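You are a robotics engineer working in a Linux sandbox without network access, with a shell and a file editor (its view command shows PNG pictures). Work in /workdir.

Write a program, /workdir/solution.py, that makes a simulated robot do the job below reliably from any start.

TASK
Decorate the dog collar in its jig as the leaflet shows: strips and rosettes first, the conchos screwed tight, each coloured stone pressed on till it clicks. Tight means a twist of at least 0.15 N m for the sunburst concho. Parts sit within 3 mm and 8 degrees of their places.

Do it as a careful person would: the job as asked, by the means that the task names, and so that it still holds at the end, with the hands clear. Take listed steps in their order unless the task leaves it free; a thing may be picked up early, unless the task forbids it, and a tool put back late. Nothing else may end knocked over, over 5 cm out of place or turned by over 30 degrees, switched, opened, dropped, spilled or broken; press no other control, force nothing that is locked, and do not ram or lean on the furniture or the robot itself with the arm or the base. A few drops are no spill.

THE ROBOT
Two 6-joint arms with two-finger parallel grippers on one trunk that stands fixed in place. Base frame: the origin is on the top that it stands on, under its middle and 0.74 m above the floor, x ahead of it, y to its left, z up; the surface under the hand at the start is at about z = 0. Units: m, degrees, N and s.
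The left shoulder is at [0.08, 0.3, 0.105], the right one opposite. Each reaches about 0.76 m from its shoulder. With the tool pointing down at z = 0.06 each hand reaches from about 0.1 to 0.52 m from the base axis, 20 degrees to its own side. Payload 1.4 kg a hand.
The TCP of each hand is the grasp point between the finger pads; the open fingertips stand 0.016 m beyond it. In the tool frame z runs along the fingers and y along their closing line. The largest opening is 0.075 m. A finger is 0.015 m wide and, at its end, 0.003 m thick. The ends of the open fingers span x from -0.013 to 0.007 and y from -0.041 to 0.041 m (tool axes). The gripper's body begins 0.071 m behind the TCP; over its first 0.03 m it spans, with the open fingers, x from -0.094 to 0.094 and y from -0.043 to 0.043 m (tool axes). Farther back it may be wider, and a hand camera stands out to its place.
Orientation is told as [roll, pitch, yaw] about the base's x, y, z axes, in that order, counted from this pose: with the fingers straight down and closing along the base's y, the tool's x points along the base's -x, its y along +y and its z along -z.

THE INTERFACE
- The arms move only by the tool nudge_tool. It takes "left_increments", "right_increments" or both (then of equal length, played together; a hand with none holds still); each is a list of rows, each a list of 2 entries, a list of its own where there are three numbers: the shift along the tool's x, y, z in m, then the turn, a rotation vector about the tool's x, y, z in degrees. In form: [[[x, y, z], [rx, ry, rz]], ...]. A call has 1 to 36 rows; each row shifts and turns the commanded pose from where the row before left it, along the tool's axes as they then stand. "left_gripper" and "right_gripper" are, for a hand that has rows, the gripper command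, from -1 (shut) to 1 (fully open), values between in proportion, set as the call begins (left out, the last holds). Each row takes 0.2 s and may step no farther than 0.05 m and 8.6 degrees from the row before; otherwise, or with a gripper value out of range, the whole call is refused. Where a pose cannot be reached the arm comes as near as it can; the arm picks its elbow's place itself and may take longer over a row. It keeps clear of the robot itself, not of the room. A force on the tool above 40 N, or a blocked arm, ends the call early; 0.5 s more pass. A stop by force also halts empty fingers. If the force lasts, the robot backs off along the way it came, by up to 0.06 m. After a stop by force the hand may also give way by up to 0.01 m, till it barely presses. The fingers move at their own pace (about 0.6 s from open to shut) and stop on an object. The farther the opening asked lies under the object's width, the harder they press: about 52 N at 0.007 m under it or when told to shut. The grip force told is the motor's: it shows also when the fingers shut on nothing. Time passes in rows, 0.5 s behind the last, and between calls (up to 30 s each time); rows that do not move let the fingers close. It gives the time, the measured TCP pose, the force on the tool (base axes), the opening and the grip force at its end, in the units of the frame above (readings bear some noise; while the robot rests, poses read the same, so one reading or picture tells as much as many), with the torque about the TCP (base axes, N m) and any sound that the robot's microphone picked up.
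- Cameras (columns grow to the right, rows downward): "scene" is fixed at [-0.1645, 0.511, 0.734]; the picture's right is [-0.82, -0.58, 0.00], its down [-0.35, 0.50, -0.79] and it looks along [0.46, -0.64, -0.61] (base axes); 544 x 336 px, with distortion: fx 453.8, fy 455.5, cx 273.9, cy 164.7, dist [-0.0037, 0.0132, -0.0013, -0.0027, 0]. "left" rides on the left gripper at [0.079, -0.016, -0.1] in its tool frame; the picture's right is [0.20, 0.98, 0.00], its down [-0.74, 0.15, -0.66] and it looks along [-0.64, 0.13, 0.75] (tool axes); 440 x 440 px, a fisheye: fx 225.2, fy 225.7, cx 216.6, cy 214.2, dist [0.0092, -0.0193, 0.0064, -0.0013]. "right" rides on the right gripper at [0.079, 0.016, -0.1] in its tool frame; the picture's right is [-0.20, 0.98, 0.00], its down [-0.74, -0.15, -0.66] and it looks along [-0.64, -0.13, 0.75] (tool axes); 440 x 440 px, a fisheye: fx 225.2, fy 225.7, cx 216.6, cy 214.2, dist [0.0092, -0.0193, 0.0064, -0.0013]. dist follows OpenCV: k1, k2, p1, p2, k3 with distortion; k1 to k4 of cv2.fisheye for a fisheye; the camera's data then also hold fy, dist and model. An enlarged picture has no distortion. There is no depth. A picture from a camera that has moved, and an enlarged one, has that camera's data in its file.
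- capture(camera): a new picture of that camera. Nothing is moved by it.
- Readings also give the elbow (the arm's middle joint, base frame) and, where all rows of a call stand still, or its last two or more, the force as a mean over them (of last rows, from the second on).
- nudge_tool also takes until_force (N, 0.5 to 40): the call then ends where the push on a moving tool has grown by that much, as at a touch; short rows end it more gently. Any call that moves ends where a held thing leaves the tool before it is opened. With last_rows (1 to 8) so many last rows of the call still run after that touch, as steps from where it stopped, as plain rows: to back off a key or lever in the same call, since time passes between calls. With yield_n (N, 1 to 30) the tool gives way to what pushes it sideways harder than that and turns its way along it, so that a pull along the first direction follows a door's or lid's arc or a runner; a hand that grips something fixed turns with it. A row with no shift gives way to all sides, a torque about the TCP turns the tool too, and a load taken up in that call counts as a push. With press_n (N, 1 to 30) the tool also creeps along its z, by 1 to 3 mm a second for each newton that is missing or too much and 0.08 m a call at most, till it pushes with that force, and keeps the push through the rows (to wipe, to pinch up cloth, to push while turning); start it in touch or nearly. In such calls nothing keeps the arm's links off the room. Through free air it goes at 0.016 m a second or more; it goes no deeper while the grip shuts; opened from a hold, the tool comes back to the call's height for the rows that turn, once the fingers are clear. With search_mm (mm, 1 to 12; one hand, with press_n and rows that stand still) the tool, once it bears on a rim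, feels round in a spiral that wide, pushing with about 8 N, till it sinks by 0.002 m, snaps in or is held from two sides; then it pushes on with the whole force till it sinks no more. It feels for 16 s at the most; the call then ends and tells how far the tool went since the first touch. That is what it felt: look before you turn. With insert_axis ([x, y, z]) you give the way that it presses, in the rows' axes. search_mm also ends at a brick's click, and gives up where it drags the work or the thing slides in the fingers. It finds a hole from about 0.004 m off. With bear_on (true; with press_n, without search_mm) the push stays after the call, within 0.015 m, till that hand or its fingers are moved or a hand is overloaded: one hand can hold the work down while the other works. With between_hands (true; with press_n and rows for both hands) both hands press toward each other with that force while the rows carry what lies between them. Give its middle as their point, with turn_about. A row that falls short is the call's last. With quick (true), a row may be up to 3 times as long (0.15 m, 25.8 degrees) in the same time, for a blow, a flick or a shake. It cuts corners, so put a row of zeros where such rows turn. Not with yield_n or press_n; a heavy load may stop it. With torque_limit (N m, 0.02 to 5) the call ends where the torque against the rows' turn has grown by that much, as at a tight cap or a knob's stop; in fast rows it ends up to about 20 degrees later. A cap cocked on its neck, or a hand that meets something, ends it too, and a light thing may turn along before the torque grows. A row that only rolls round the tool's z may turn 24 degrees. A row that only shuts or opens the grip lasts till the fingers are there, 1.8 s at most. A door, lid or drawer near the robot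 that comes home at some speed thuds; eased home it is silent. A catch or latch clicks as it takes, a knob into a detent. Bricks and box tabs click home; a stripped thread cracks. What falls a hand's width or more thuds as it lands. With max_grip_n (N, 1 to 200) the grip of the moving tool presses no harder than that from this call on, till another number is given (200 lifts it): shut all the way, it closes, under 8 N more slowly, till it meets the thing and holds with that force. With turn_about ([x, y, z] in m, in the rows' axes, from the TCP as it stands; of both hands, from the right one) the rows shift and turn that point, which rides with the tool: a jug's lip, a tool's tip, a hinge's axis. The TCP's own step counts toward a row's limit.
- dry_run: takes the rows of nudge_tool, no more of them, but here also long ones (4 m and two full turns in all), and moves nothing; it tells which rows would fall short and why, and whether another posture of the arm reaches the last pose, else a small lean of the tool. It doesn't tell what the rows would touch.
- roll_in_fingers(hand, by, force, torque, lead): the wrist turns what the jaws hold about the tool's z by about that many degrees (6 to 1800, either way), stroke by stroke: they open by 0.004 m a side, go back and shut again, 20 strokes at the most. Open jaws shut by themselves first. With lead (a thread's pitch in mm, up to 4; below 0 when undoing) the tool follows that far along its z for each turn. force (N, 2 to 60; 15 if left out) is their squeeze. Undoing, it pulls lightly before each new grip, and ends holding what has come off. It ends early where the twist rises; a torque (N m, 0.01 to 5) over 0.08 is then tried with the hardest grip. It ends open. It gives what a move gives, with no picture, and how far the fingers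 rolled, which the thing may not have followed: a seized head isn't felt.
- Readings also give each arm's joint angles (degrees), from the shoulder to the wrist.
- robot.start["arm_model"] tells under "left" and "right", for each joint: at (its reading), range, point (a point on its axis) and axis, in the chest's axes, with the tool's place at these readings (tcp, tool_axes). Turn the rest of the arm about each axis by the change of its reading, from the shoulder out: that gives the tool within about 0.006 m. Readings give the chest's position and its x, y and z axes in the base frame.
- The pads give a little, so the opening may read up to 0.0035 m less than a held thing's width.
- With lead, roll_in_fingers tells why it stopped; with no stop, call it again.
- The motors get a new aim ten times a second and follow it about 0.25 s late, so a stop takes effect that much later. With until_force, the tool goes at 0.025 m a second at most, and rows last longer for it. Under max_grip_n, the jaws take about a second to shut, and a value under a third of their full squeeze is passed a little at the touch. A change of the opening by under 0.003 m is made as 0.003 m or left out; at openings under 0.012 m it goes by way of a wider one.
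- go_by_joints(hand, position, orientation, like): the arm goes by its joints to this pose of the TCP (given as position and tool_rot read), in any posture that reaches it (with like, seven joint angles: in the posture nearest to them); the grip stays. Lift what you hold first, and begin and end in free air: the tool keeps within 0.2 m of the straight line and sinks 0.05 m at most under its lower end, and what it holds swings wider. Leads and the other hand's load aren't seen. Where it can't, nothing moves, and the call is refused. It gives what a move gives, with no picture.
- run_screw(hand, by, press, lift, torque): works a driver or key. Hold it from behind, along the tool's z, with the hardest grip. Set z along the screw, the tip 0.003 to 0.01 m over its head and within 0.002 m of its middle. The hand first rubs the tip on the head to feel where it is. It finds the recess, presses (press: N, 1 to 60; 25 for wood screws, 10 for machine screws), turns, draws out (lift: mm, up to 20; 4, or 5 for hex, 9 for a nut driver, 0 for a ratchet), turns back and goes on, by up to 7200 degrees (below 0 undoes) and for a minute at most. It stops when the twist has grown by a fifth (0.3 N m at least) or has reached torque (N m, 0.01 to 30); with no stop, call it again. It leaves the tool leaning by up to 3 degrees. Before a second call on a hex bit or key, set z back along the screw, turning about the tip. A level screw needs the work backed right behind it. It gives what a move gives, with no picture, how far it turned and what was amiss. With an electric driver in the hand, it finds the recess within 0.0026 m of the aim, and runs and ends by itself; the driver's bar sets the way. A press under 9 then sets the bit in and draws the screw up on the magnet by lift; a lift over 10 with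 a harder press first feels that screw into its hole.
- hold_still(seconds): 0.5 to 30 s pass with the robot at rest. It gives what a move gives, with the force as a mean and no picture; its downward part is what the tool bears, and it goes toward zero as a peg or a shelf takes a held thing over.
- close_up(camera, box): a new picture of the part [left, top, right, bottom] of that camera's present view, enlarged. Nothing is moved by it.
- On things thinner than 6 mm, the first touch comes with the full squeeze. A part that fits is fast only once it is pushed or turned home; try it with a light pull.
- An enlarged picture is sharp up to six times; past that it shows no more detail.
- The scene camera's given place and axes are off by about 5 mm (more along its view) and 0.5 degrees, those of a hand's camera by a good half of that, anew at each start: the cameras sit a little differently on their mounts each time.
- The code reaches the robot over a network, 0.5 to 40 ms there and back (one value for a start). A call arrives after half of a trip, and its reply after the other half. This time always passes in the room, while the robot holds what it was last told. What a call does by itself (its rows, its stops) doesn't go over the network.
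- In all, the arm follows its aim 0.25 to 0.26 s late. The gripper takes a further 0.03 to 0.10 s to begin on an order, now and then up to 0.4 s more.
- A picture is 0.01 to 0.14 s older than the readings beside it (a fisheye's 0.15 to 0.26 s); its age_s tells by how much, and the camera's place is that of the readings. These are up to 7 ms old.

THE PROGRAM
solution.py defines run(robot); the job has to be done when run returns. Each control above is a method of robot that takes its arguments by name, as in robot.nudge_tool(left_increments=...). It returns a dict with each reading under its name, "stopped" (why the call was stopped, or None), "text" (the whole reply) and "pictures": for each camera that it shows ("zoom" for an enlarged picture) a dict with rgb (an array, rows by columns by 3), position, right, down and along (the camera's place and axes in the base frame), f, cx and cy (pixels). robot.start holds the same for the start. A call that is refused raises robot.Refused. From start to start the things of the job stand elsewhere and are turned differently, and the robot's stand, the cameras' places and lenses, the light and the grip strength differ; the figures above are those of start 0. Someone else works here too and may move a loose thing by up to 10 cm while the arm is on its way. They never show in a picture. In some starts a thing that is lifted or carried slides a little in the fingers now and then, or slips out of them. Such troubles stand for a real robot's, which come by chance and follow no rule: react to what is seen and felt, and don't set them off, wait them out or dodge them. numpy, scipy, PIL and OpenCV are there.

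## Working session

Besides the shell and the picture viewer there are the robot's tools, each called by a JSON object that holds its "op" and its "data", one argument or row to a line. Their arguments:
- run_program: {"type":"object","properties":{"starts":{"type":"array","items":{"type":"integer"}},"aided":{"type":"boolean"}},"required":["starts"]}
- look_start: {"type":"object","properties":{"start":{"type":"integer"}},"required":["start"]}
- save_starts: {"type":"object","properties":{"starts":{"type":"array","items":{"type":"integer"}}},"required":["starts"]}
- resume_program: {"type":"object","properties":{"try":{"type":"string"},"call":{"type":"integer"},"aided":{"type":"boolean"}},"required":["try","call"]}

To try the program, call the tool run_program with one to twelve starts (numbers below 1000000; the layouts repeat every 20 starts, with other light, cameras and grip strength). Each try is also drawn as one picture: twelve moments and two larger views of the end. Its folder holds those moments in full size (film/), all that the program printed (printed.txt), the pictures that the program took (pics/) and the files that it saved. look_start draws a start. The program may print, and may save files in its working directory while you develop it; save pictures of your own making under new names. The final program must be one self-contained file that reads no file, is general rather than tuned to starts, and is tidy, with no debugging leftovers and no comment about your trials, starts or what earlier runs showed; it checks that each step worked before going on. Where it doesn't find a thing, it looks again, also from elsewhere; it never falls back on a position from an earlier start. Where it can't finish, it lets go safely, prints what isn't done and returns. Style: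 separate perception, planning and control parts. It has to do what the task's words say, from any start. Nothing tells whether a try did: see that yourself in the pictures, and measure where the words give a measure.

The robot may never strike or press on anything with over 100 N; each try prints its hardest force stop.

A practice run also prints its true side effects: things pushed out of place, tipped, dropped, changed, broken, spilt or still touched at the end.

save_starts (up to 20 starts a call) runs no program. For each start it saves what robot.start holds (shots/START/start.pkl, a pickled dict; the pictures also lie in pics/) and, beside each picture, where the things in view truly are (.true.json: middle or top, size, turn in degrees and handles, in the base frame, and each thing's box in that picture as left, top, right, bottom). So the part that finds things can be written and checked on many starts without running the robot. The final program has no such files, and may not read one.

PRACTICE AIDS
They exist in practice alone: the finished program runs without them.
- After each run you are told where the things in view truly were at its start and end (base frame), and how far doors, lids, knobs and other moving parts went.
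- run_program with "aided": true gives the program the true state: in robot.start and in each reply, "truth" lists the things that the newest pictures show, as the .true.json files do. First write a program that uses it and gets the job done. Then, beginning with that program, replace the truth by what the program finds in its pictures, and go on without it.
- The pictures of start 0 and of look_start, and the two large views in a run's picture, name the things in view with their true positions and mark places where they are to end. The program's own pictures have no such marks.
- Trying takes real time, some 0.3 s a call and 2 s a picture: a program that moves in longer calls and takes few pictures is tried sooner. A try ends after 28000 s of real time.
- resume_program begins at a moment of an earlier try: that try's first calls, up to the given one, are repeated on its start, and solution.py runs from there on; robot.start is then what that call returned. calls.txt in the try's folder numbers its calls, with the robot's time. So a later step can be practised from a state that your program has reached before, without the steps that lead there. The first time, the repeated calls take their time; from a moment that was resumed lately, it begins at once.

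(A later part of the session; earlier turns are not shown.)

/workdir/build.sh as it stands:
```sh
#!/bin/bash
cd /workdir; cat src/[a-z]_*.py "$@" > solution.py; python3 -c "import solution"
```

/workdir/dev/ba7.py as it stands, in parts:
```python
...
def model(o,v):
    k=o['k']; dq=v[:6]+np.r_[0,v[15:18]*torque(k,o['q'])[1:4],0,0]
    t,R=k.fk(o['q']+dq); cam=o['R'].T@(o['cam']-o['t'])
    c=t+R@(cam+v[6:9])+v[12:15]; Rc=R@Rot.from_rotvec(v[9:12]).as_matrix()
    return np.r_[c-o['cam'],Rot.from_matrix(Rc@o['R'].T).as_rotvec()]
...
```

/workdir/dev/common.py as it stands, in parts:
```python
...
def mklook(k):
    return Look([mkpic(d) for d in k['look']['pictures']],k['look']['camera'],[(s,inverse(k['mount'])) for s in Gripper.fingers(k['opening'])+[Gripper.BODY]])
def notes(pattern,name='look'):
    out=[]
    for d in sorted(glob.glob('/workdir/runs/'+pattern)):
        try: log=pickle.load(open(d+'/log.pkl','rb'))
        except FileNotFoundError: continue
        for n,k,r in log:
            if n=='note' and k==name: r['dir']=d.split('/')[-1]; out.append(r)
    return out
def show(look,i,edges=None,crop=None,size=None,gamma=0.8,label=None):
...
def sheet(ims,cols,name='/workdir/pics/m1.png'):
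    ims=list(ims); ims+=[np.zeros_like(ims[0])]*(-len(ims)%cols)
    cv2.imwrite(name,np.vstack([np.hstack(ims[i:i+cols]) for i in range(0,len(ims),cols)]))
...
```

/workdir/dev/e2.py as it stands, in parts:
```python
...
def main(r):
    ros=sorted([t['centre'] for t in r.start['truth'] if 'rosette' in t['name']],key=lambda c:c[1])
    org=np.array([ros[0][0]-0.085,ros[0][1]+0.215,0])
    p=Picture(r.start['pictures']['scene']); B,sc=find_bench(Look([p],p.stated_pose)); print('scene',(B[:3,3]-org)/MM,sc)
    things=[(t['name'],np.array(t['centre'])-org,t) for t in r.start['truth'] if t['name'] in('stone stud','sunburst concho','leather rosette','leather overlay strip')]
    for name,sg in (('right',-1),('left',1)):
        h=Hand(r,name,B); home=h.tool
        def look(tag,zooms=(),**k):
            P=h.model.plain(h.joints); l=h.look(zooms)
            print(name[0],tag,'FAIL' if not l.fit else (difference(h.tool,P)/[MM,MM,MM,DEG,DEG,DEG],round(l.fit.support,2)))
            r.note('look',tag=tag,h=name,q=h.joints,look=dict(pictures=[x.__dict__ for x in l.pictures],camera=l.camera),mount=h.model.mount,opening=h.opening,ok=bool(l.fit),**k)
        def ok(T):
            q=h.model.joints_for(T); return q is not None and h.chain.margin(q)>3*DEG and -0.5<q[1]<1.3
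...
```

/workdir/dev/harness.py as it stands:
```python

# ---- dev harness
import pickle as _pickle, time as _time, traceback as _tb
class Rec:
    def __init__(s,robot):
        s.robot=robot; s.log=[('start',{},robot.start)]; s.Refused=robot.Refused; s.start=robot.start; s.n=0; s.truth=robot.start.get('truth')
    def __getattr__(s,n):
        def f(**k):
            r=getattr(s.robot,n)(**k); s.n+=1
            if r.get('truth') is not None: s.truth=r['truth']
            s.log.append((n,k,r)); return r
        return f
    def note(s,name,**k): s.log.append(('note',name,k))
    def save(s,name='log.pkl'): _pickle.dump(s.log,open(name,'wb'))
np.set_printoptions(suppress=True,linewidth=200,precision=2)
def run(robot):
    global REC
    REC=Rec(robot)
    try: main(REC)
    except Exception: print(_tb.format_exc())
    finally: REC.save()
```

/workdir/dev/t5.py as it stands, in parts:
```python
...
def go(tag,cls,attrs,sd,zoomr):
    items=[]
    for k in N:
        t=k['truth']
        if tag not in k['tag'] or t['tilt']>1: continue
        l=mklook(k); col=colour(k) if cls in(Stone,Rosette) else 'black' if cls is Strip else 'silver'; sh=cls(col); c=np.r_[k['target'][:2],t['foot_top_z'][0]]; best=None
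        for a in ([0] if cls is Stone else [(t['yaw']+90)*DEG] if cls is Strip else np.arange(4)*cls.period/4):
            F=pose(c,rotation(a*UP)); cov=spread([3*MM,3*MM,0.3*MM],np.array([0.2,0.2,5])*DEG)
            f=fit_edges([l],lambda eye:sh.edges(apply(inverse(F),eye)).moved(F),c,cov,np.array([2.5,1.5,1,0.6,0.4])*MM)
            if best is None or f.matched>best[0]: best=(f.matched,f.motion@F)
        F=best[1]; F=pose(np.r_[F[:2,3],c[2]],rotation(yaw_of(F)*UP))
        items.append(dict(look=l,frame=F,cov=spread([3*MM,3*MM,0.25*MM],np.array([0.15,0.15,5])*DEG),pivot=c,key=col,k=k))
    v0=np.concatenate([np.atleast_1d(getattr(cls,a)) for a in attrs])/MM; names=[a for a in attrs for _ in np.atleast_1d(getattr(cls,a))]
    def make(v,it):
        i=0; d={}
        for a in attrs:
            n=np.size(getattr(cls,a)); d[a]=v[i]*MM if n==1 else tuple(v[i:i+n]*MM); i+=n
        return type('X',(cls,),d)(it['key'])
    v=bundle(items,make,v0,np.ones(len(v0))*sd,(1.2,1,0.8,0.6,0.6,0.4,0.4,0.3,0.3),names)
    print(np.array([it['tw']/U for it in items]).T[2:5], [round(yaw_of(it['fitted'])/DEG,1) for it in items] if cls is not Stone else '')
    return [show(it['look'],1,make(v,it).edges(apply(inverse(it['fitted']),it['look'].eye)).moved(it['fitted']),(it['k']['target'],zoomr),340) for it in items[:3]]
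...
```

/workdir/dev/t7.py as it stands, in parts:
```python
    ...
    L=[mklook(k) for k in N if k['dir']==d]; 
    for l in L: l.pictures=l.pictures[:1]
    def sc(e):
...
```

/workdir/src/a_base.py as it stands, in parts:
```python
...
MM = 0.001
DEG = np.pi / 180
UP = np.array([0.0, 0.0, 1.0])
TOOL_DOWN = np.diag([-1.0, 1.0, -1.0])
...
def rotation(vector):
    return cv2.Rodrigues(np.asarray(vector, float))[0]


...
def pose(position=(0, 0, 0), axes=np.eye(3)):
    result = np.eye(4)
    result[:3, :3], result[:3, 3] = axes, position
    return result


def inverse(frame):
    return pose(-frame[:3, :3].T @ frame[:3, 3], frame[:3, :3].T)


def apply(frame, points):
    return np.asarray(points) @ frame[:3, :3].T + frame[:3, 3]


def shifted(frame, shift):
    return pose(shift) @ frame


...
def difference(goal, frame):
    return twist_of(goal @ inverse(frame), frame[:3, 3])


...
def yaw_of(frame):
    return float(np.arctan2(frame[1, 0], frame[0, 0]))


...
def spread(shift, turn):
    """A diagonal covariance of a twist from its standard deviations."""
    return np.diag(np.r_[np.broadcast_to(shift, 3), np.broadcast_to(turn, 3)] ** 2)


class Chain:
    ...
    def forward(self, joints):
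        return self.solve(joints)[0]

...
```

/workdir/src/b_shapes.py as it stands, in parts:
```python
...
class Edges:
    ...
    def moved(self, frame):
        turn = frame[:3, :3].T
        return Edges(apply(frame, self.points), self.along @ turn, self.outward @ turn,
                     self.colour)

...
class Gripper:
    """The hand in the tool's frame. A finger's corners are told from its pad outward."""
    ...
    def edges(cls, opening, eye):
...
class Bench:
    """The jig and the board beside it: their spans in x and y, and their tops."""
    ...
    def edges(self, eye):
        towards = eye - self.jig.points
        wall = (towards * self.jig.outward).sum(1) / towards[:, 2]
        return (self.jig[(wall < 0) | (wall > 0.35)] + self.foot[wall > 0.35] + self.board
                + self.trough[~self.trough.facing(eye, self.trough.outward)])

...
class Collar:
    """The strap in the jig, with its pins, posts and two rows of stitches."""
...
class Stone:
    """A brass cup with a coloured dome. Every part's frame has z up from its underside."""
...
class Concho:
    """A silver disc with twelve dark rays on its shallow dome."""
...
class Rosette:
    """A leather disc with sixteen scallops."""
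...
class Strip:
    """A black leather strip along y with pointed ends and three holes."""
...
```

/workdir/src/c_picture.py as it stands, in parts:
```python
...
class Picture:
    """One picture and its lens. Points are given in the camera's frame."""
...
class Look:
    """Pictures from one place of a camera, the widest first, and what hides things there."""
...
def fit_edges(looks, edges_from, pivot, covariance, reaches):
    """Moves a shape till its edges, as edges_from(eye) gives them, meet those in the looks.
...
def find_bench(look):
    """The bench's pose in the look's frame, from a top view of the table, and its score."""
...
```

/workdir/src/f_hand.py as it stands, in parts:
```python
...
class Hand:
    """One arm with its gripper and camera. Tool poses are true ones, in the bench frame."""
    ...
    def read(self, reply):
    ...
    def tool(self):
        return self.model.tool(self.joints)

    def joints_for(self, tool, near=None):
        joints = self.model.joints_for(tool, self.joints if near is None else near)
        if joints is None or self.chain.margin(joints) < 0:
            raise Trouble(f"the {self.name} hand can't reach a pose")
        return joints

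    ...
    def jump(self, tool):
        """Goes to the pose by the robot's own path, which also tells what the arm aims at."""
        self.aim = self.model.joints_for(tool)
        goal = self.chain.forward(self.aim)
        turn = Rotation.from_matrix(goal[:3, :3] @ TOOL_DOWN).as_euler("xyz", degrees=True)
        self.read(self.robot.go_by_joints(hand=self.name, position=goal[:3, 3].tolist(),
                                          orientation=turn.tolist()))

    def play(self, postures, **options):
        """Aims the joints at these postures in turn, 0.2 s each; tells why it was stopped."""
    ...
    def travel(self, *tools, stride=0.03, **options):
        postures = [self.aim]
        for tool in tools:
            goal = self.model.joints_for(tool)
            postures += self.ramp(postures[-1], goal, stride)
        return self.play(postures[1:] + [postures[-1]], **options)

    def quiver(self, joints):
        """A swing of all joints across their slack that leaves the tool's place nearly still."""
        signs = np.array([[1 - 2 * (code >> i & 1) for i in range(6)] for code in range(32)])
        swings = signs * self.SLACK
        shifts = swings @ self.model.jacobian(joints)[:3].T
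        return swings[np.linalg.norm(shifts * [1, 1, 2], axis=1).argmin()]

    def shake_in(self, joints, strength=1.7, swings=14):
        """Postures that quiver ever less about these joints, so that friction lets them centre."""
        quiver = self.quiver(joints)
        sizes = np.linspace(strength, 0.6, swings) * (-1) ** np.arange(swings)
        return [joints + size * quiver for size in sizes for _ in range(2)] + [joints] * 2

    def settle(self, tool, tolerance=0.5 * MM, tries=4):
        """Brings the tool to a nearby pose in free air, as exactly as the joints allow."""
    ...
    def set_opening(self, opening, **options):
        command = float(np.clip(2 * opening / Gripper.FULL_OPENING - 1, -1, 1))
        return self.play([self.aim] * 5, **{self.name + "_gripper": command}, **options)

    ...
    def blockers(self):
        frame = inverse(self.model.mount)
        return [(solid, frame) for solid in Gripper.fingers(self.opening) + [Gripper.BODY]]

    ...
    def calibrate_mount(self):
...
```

View /workdir/pics/m1.png

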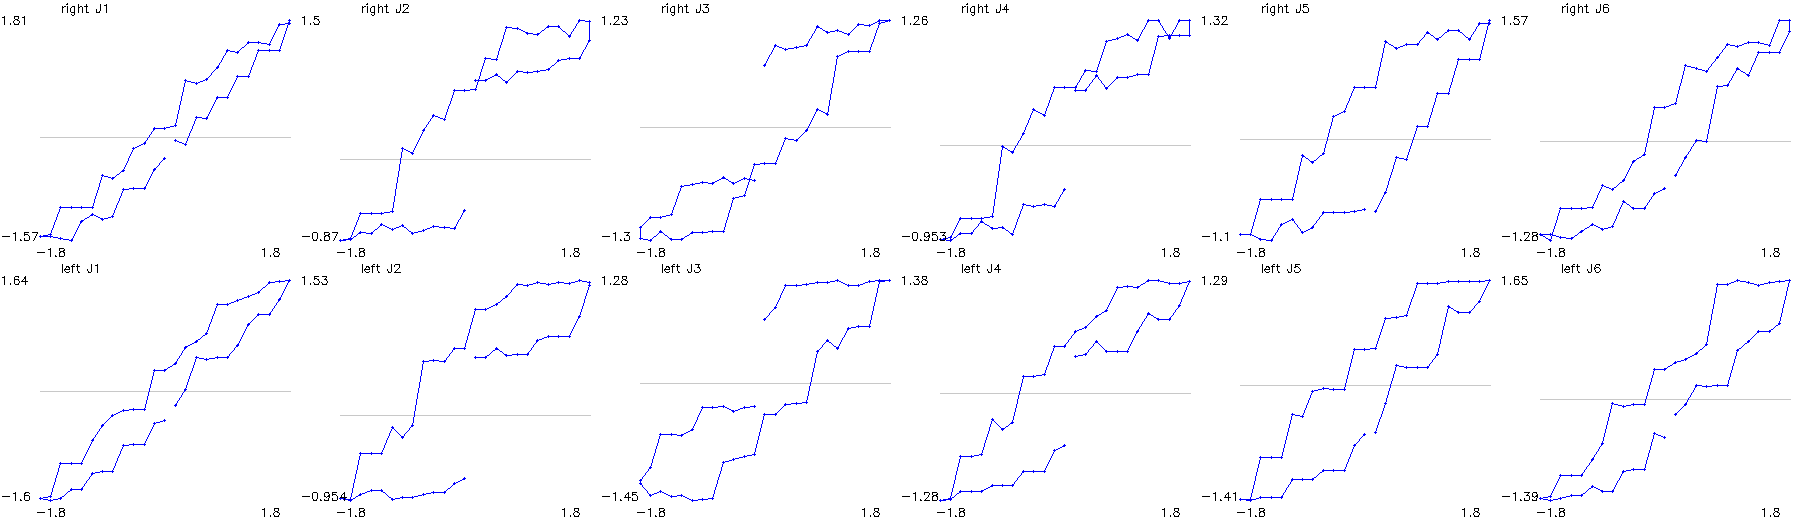

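```bash
cd /workdir; cat > dev/t9.py <<'E'
exec(open('/workdir/dev/common.py').read())
N=notes('010_start26')+notes('010_start33')
ims=[]
for k in N:
    if 'strip' in k['tag'] or 'rosette' in k['tag']:
        l=mklook(k); ims.append(show(l,1,size=400,gamma=0.6,label=k['tag']))
sheet(ims[:8],4)
E
python3 dev/t9.py
```

```text
(no output)
```

View /workdir/pics/m1.png

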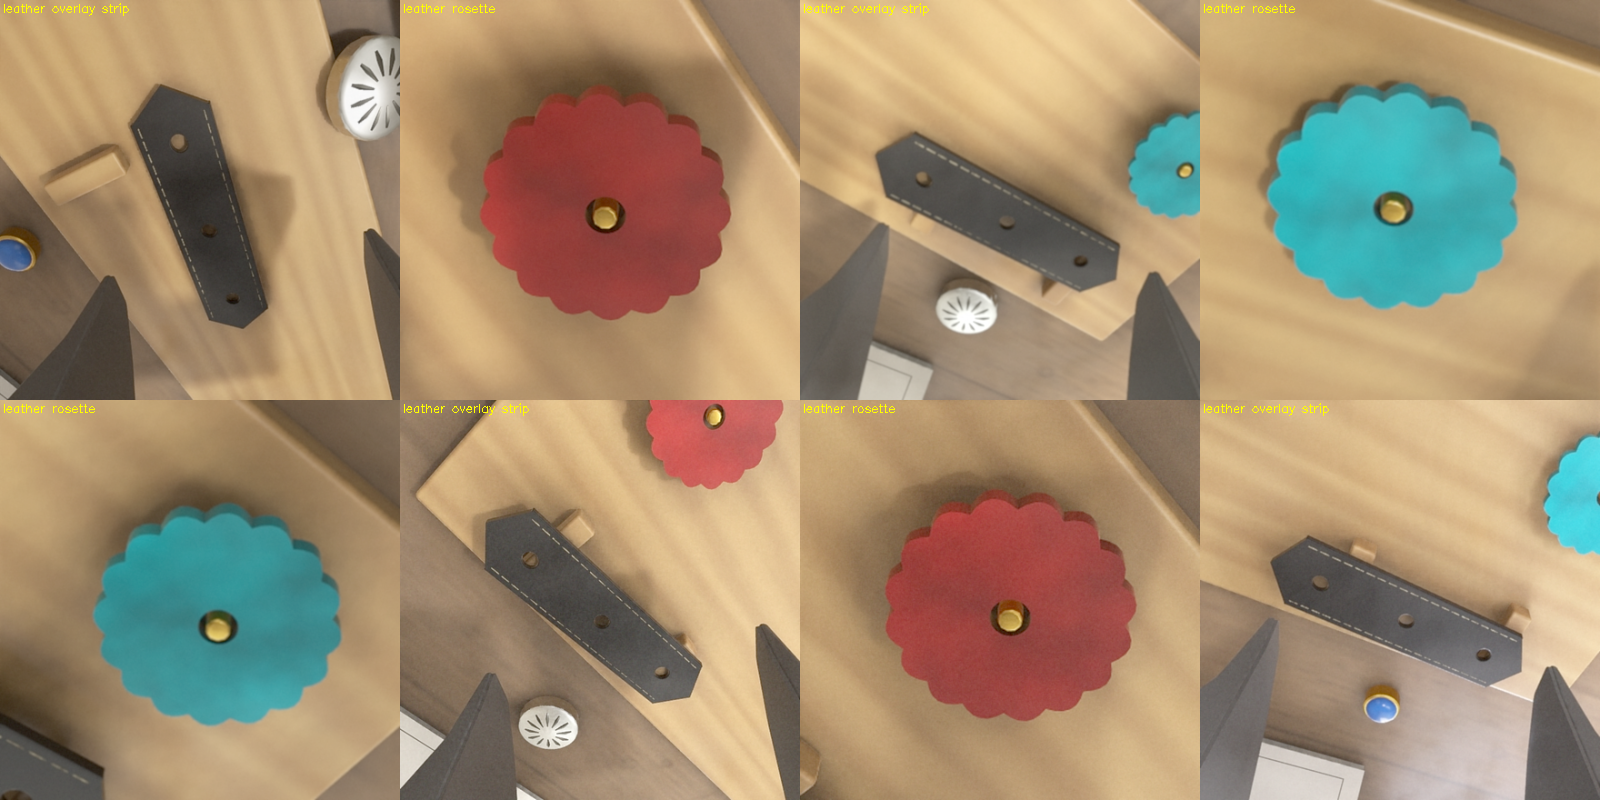

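```bash
cd /workdir; cat > dev/e3.py <<'E'
U=np.array([MM]*3+[DEG]*3)
LOG=open('verbose.txt','w')
def say(*a): print(*a,file=LOG,flush=True)
def down(p,yaw=0,pitch=0): return pose(p,rotation(UP*yaw*DEG)@rotation([0,-pitch*DEG,0])@TOOL_DOWN)
def fit_part(looks, shape, frame, covariance, reaches):
    pivot = apply(frame, shape.HEIGHT / 2 * UP)
    fit = fit_edges(looks, lambda eye: shape.edges(apply(inverse(frame), eye)).moved(frame), pivot, covariance, np.array(reaches)*MM)
    return fit.motion @ frame, fit
def best_fit(looks,shape,frame,cov,reaches=(3,2,1,0.5,0.3,0.2)):
    yaws=(0,10,20) if shape.name=='concho' else (0,7.5,15) if shape.name=='rosette' else (0,)
    return max((fit_part(looks,shape,frame@pose(axes=rotation(UP*y*DEG)),cov,reaches) for y in yaws),key=lambda t:t[1].matched)
BENCH=Bench(); COLLAR=Collar()
def glide(h,tool,speed=0.6*MM,tail=12,strength=1.7,**k):
    goal=h.joints_for(tool)+h.bias; start=h.aim
    n=max(2,int(np.linalg.norm(difference(h.chain.forward(goal),h.chain.forward(start))[:3])/speed))
    qv=h.quiver(goal)
    Q=[start+(goal-start)*(i+1)/n+strength*qv*(-1)**(i//2) for i in range(n-n%4+4) ]
    Q=[start+(goal-start)*min(1,(i+1)/n)+strength*qv*(-1)**(i//2) for i in range(n-n%4+4)]
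    return h.play(Q+h.shake_in(goal,strength,tail),**k)
def main(r):
    ros=sorted([t['centre'] for t in r.start['truth'] if 'rosette' in t['name']],key=lambda c:c[1])
    org=np.array([ros[0][0]-0.085,ros[0][1]+0.215,0])
    p=Picture(r.start['pictures']['scene']); B,sc=find_bench(Look([p],p.stated_pose))
    things=[(t['name'],np.array(t['centre'])-org,t) for t in r.start['truth'] if t['name'] in('stone stud','sunburst concho','leather rosette','leather overlay strip')]
    h=Hand(r,'right',B); sg=-1; home=h.tool
    def look(tag,zooms=(),edges=BENCH.edges,blockers=(),**k):
        P=h.tool; l=h.look(zooms,edges,blockers)
        say(r.n,'look',tag,'FAIL' if not l.fit else (difference(h.tool,P)/U,round(l.fit.support,2)))
        r.note('look',tag=tag,h=h.name,q=h.joints,look=dict(pictures=[x.__dict__ for x in l.pictures],camera=l.camera),mount=h.model.mount,opening=h.opening,ok=bool(l.fit),**k)
        return l
    def state(tag,T):
        say(r.n,tag,'err',difference(h.tool,T)/U,'F',h.reply['right_force'],h.reply['right_ft_torque'],'op',h.opening,h.reply['right_gripper_force'],h.reply['stopped'])
    h.jump(shifted(home,[-0.03,0,0.0]))
    h.travel(down([0.07,sg*0.22,0.16],0,5)); look('survey')
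    h.travel(down([0.08,sg*0.13,0.10],0,0)); look('fingers'); say('mount',h.calibrate_mount()); look('fingers')
    def nearest(kind,p): return min((t for t in things if kind in t[0]),key=lambda t:np.linalg.norm(t[1][:2]-p))
    def pick(shape,kind,near,yaw,low,width,force):
        n,c,t=nearest(kind,near); F=pose([c[0],c[1],t['foot_top_z'][0]],rotation(UP*DEG*(t['yaw']+90 if kind=='strip' else 11.25)))
        R=shape.POINT if kind=='strip' else shape.RADIUS
        def G(F): return down(F[:3,3]+[0,0,Gripper.TIP+low],yaw+(yaw_of(F)/DEG if kind=='strip' else 0))
        h.travel(shifted(h.tool,[0,0,0.03]),shifted(G(F),[0,0,0.05]),shifted(G(F),[0,0,0.025]),right_gripper=(width+0.010)/0.0375-1,max_grip_n=force)
        l=look('over',[(F[:3,3],R+0.012)]); F2,fit=best_fit([l],shape,F,spread([3*MM,3*MM,0.4*MM],[0.5*DEG,0.5*DEG,5*DEG])); say('  part',difference(F2,F)/U,fit.support); F=F2
        T=shifted(G(F),[0,0,shape.HEIGHT-low+0.003]); h.settle(T,tries=2); state('pre',T)
        l=look('pre',[(F[:3,3],R+0.008)]); F2,fit=best_fit([l],shape,F,spread([1*MM,1*MM,0.4*MM],[0.5*DEG,0.5*DEG,5*DEG])); say('  part',difference(F2,F)/U,fit.support); F=F2
        T=G(F); glide(h,T); state('down',T)
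        h.set_opening(0); h.play([h.aim]*4); state('shut',T); grip=inverse(h.tool)@F
        h.travel(shifted(T,[0,0,0.012]),shifted(T,[0,0,0.03]),stride=0.004); state('lift',T)
        return grip,R
    def inhand(l,shape,grip):
        lt=Look(l.pictures,h.model.mount,h.blockers())
        g,fit=best_fit([lt],shape,grip,spread([1.5*MM,0.5*MM,1*MM],[1*DEG,3*DEG,3*DEG])); say('  grip',difference(g,grip)/U,fit.support,g[:3,3]/MM); return g
    def place(shape,grip,R,y,top,final,yaw=None):
        now=h.tool@grip; Tp=pose([0,y,top+0.004],rotation(UP*(0 if shape.name=='strip' else yaw_of(now))))
        T=Tp@inverse(grip); h.travel(shifted(h.tool,[0,0,0.02]),shifted(T,[0,0,0.03]),shifted(T,[0,0,0.008]))
        for i in range(2):
            blk=[(shape.solid,inverse(h.model.mount)@grip)]
            l=look('hover',[((h.tool@grip)[:3,3]-[0,0,0.004],max(R+0.008,0.03))],lambda e:BENCH.edges(e)+COLLAR.edges(e),blk,grip=grip); grip=inhand(l,shape,grip)
            say('  part off',difference(h.tool@grip,Tp)/U)
            if shape.name in('stone','concho'): Tp=pose(Tp[:3,3],rotation(UP*yaw_of(h.tool@grip)))
            T=Tp@inverse(grip)
            if i==0: h.settle(T); state('hover',T)
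        T=shifted(T,[0,0,final-Tp[2,3]]); glide(h,T); state('in',T); say(h.reply['text'])
        l=look('in',[((h.tool@grip)[:3,3],max(R+0.008,0.03))],lambda e:BENCH.edges(e)+COLLAR.edges(e),blk,grip=grip); grip=inhand(l,shape,grip); say('  part at',(h.tool@grip)[:3,3]/MM)
        return T
    def leave(width,y,R):
        h.set_opening(width+0.006); say(h.reply['text']); h.travel(shifted(h.tool,[0,0,0.03]),stride=0.005); look('after',[(np.array([0,y,0.017]),R+0.01)])
    s=Strip(); g,R=pick(s,'strip',[0.15,-0.19],90,0,0.0257,15); place(s,g,R,-0.128,0.0222,0.0148); leave(0.0257,-0.128,R)
    s=Rosette('red'); g,R=pick(s,'rosette',[0.085,-0.215],0,-0.0005,0.0366,15); place(s,g,R,0,0.0228,0.0153); leave(0.0366,0,R)
    s=Concho(); g,R=pick(s,'concho',[0.06,-0.06],30,0.002,0.027,40); T=place(s,g,R,0,0.0228,0.0175)
    for i in range(2):
        h.read(r.roll_in_fingers(hand='right',by=720,force=20,torque=0.2,lead=0.8)); say(r.n,h.reply['text']); state('roll',T); look('rolled',[(np.array([0,0,0.02]),0.03)])
    h.aim=h.joints; leave(0.027,0,R); h.jump(h.tool)
    s=Stone(COLOUR); g,R=pick(s,'stone',[0.095,-0.13],0,0.002,0.016,200); T=place(s,g,R,-0.128,0.0222,0.0175)
    for f in (6,12,20,28):
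        h.play([h.aim]*8,press_n=f); say(r.n,h.reply['text']); state('press',T); h.aim=h.joints
    look('pressed',[(np.array([0,-0.128,0.02]),0.03)])
    leave(0.016,-0.128,R)
COLOUR='red'
E
./build.sh dev/e3.py dev/harness.py; python3 - <<'E'
import cv2
im=cv2.imread('/workdir/shots/0/pics/000_scene.png'); cv2.imwrite('/workdir/pics/m1.png',cv2.resize(im[120:320,160:400],None,fx=4,fy=4,interpolation=cv2.INTER_CUBIC))
E
```

```text
(no output)
```

View /workdir/pics/m1.png

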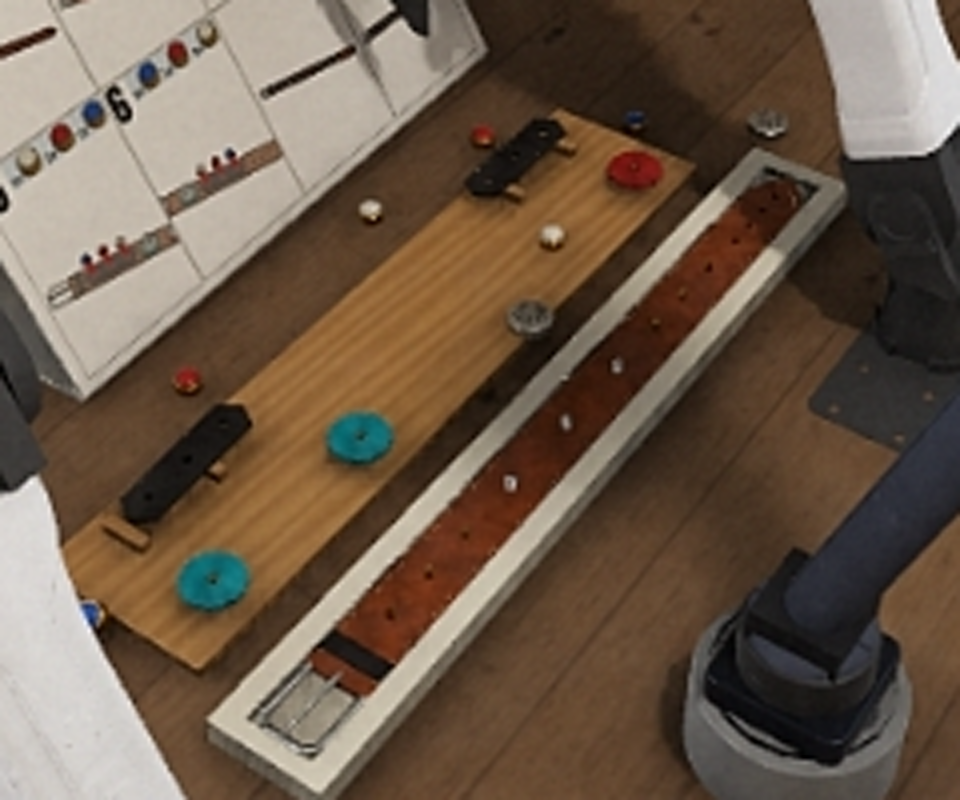

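```bash
cd /workdir; sed -i "s/^COLOUR='red'/COLOUR='white'/" dev/e3.py; ./build.sh dev/e3.py dev/harness.py
```

```text
(no output)
```

{"op": "run_program", "data": {
  "starts": [0],
  "aided": true
}}

```text
start 0: the program ran to its end; ended at 467 s after 137 calls; force stops 0; side effects: none; picture: runs/011_start0/film.png
truly, at the start (base frame, m): leather overlay strip middle [0.34, 0.042, 0.018], turned -87.0 degrees; leather overlay strip middle [0.346, -0.282, 0.018], turned -90.0 degrees; leather rosette middle [0.275, -0.025, 0.018], turned -90.0 degrees; leather rosette middle [0.275, -0.315, 0.018], turned -90.0 degrees; leather rosette middle [0.275, 0.095, 0.018], turned -90.0 degrees; sunburst concho middle [0.257, 0.239, 0.005], turned 98.0 degrees; sunburst concho middle [0.235, -0.425, 0.005], turned -144.0 degrees; sunburst concho middle [0.255, -0.162, 0.013], turned 159.0 degrees; stone stud middle [0.309, -0.374, 0.006], turned -79.0 degrees; stone stud middle [0.384, -0.301, 0.006], turned -111.0 degrees; stone stud middle [0.285, -0.231, 0.014], turned -171.0 degrees; stone stud middle [0.398, -0.194, 0.006], turned -45.0 degrees; stone stud middle [0.39, -0.012, 0.006], turned 142.0 degrees; stone stud middle [0.315, 0.143, 0.01], turned 160.0 degrees; knurled pommel nut middle [0.315, 0.305, 0.011], turned 90.0 degrees; steel butt ring middle [0.32, 0.38, 0.005], turned -90.0 degrees
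truly, at the end (base frame, m): leather overlay strip middle [0.34, 0.042, 0.018], turned -87.0 degrees; leather overlay strip middle [0.189, -0.228, 0.015], turned -91.0 degrees; leather rosette middle [0.275, -0.025, 0.018], turned -90.0 degrees; leather rosette middle [0.189, -0.099, 0.015], turned 107.0 degrees; leather rosette middle [0.275, 0.095, 0.018], turned -90.0 degrees; sunburst concho middle [0.257, 0.239, 0.005], turned 98.0 degrees; sunburst concho middle [0.235, -0.425, 0.005], turned -144.0 degrees; sunburst concho middle [0.189, -0.1, 0.024], turned -57.0 degrees; stone stud middle [0.309, -0.374, 0.006], turned -79.0 degrees; stone stud middle [0.384, -0.301, 0.006], turned -111.0 degrees; stone stud middle [0.307, -0.168, 0.014], turned -157.0 degrees; stone stud middle [0.398, -0.194, 0.006], turned -45.0 degrees; stone stud middle [0.39, -0.012, 0.006], turned 142.0 degrees; stone stud middle [0.315, 0.143, 0.01], turned 160.0 degrees; dog collar middle [0.189, -0.112, 0.015], turned -90.0 degrees; knurled pommel nut middle [0.315, 0.305, 0.011], turned 90.0 degrees
```

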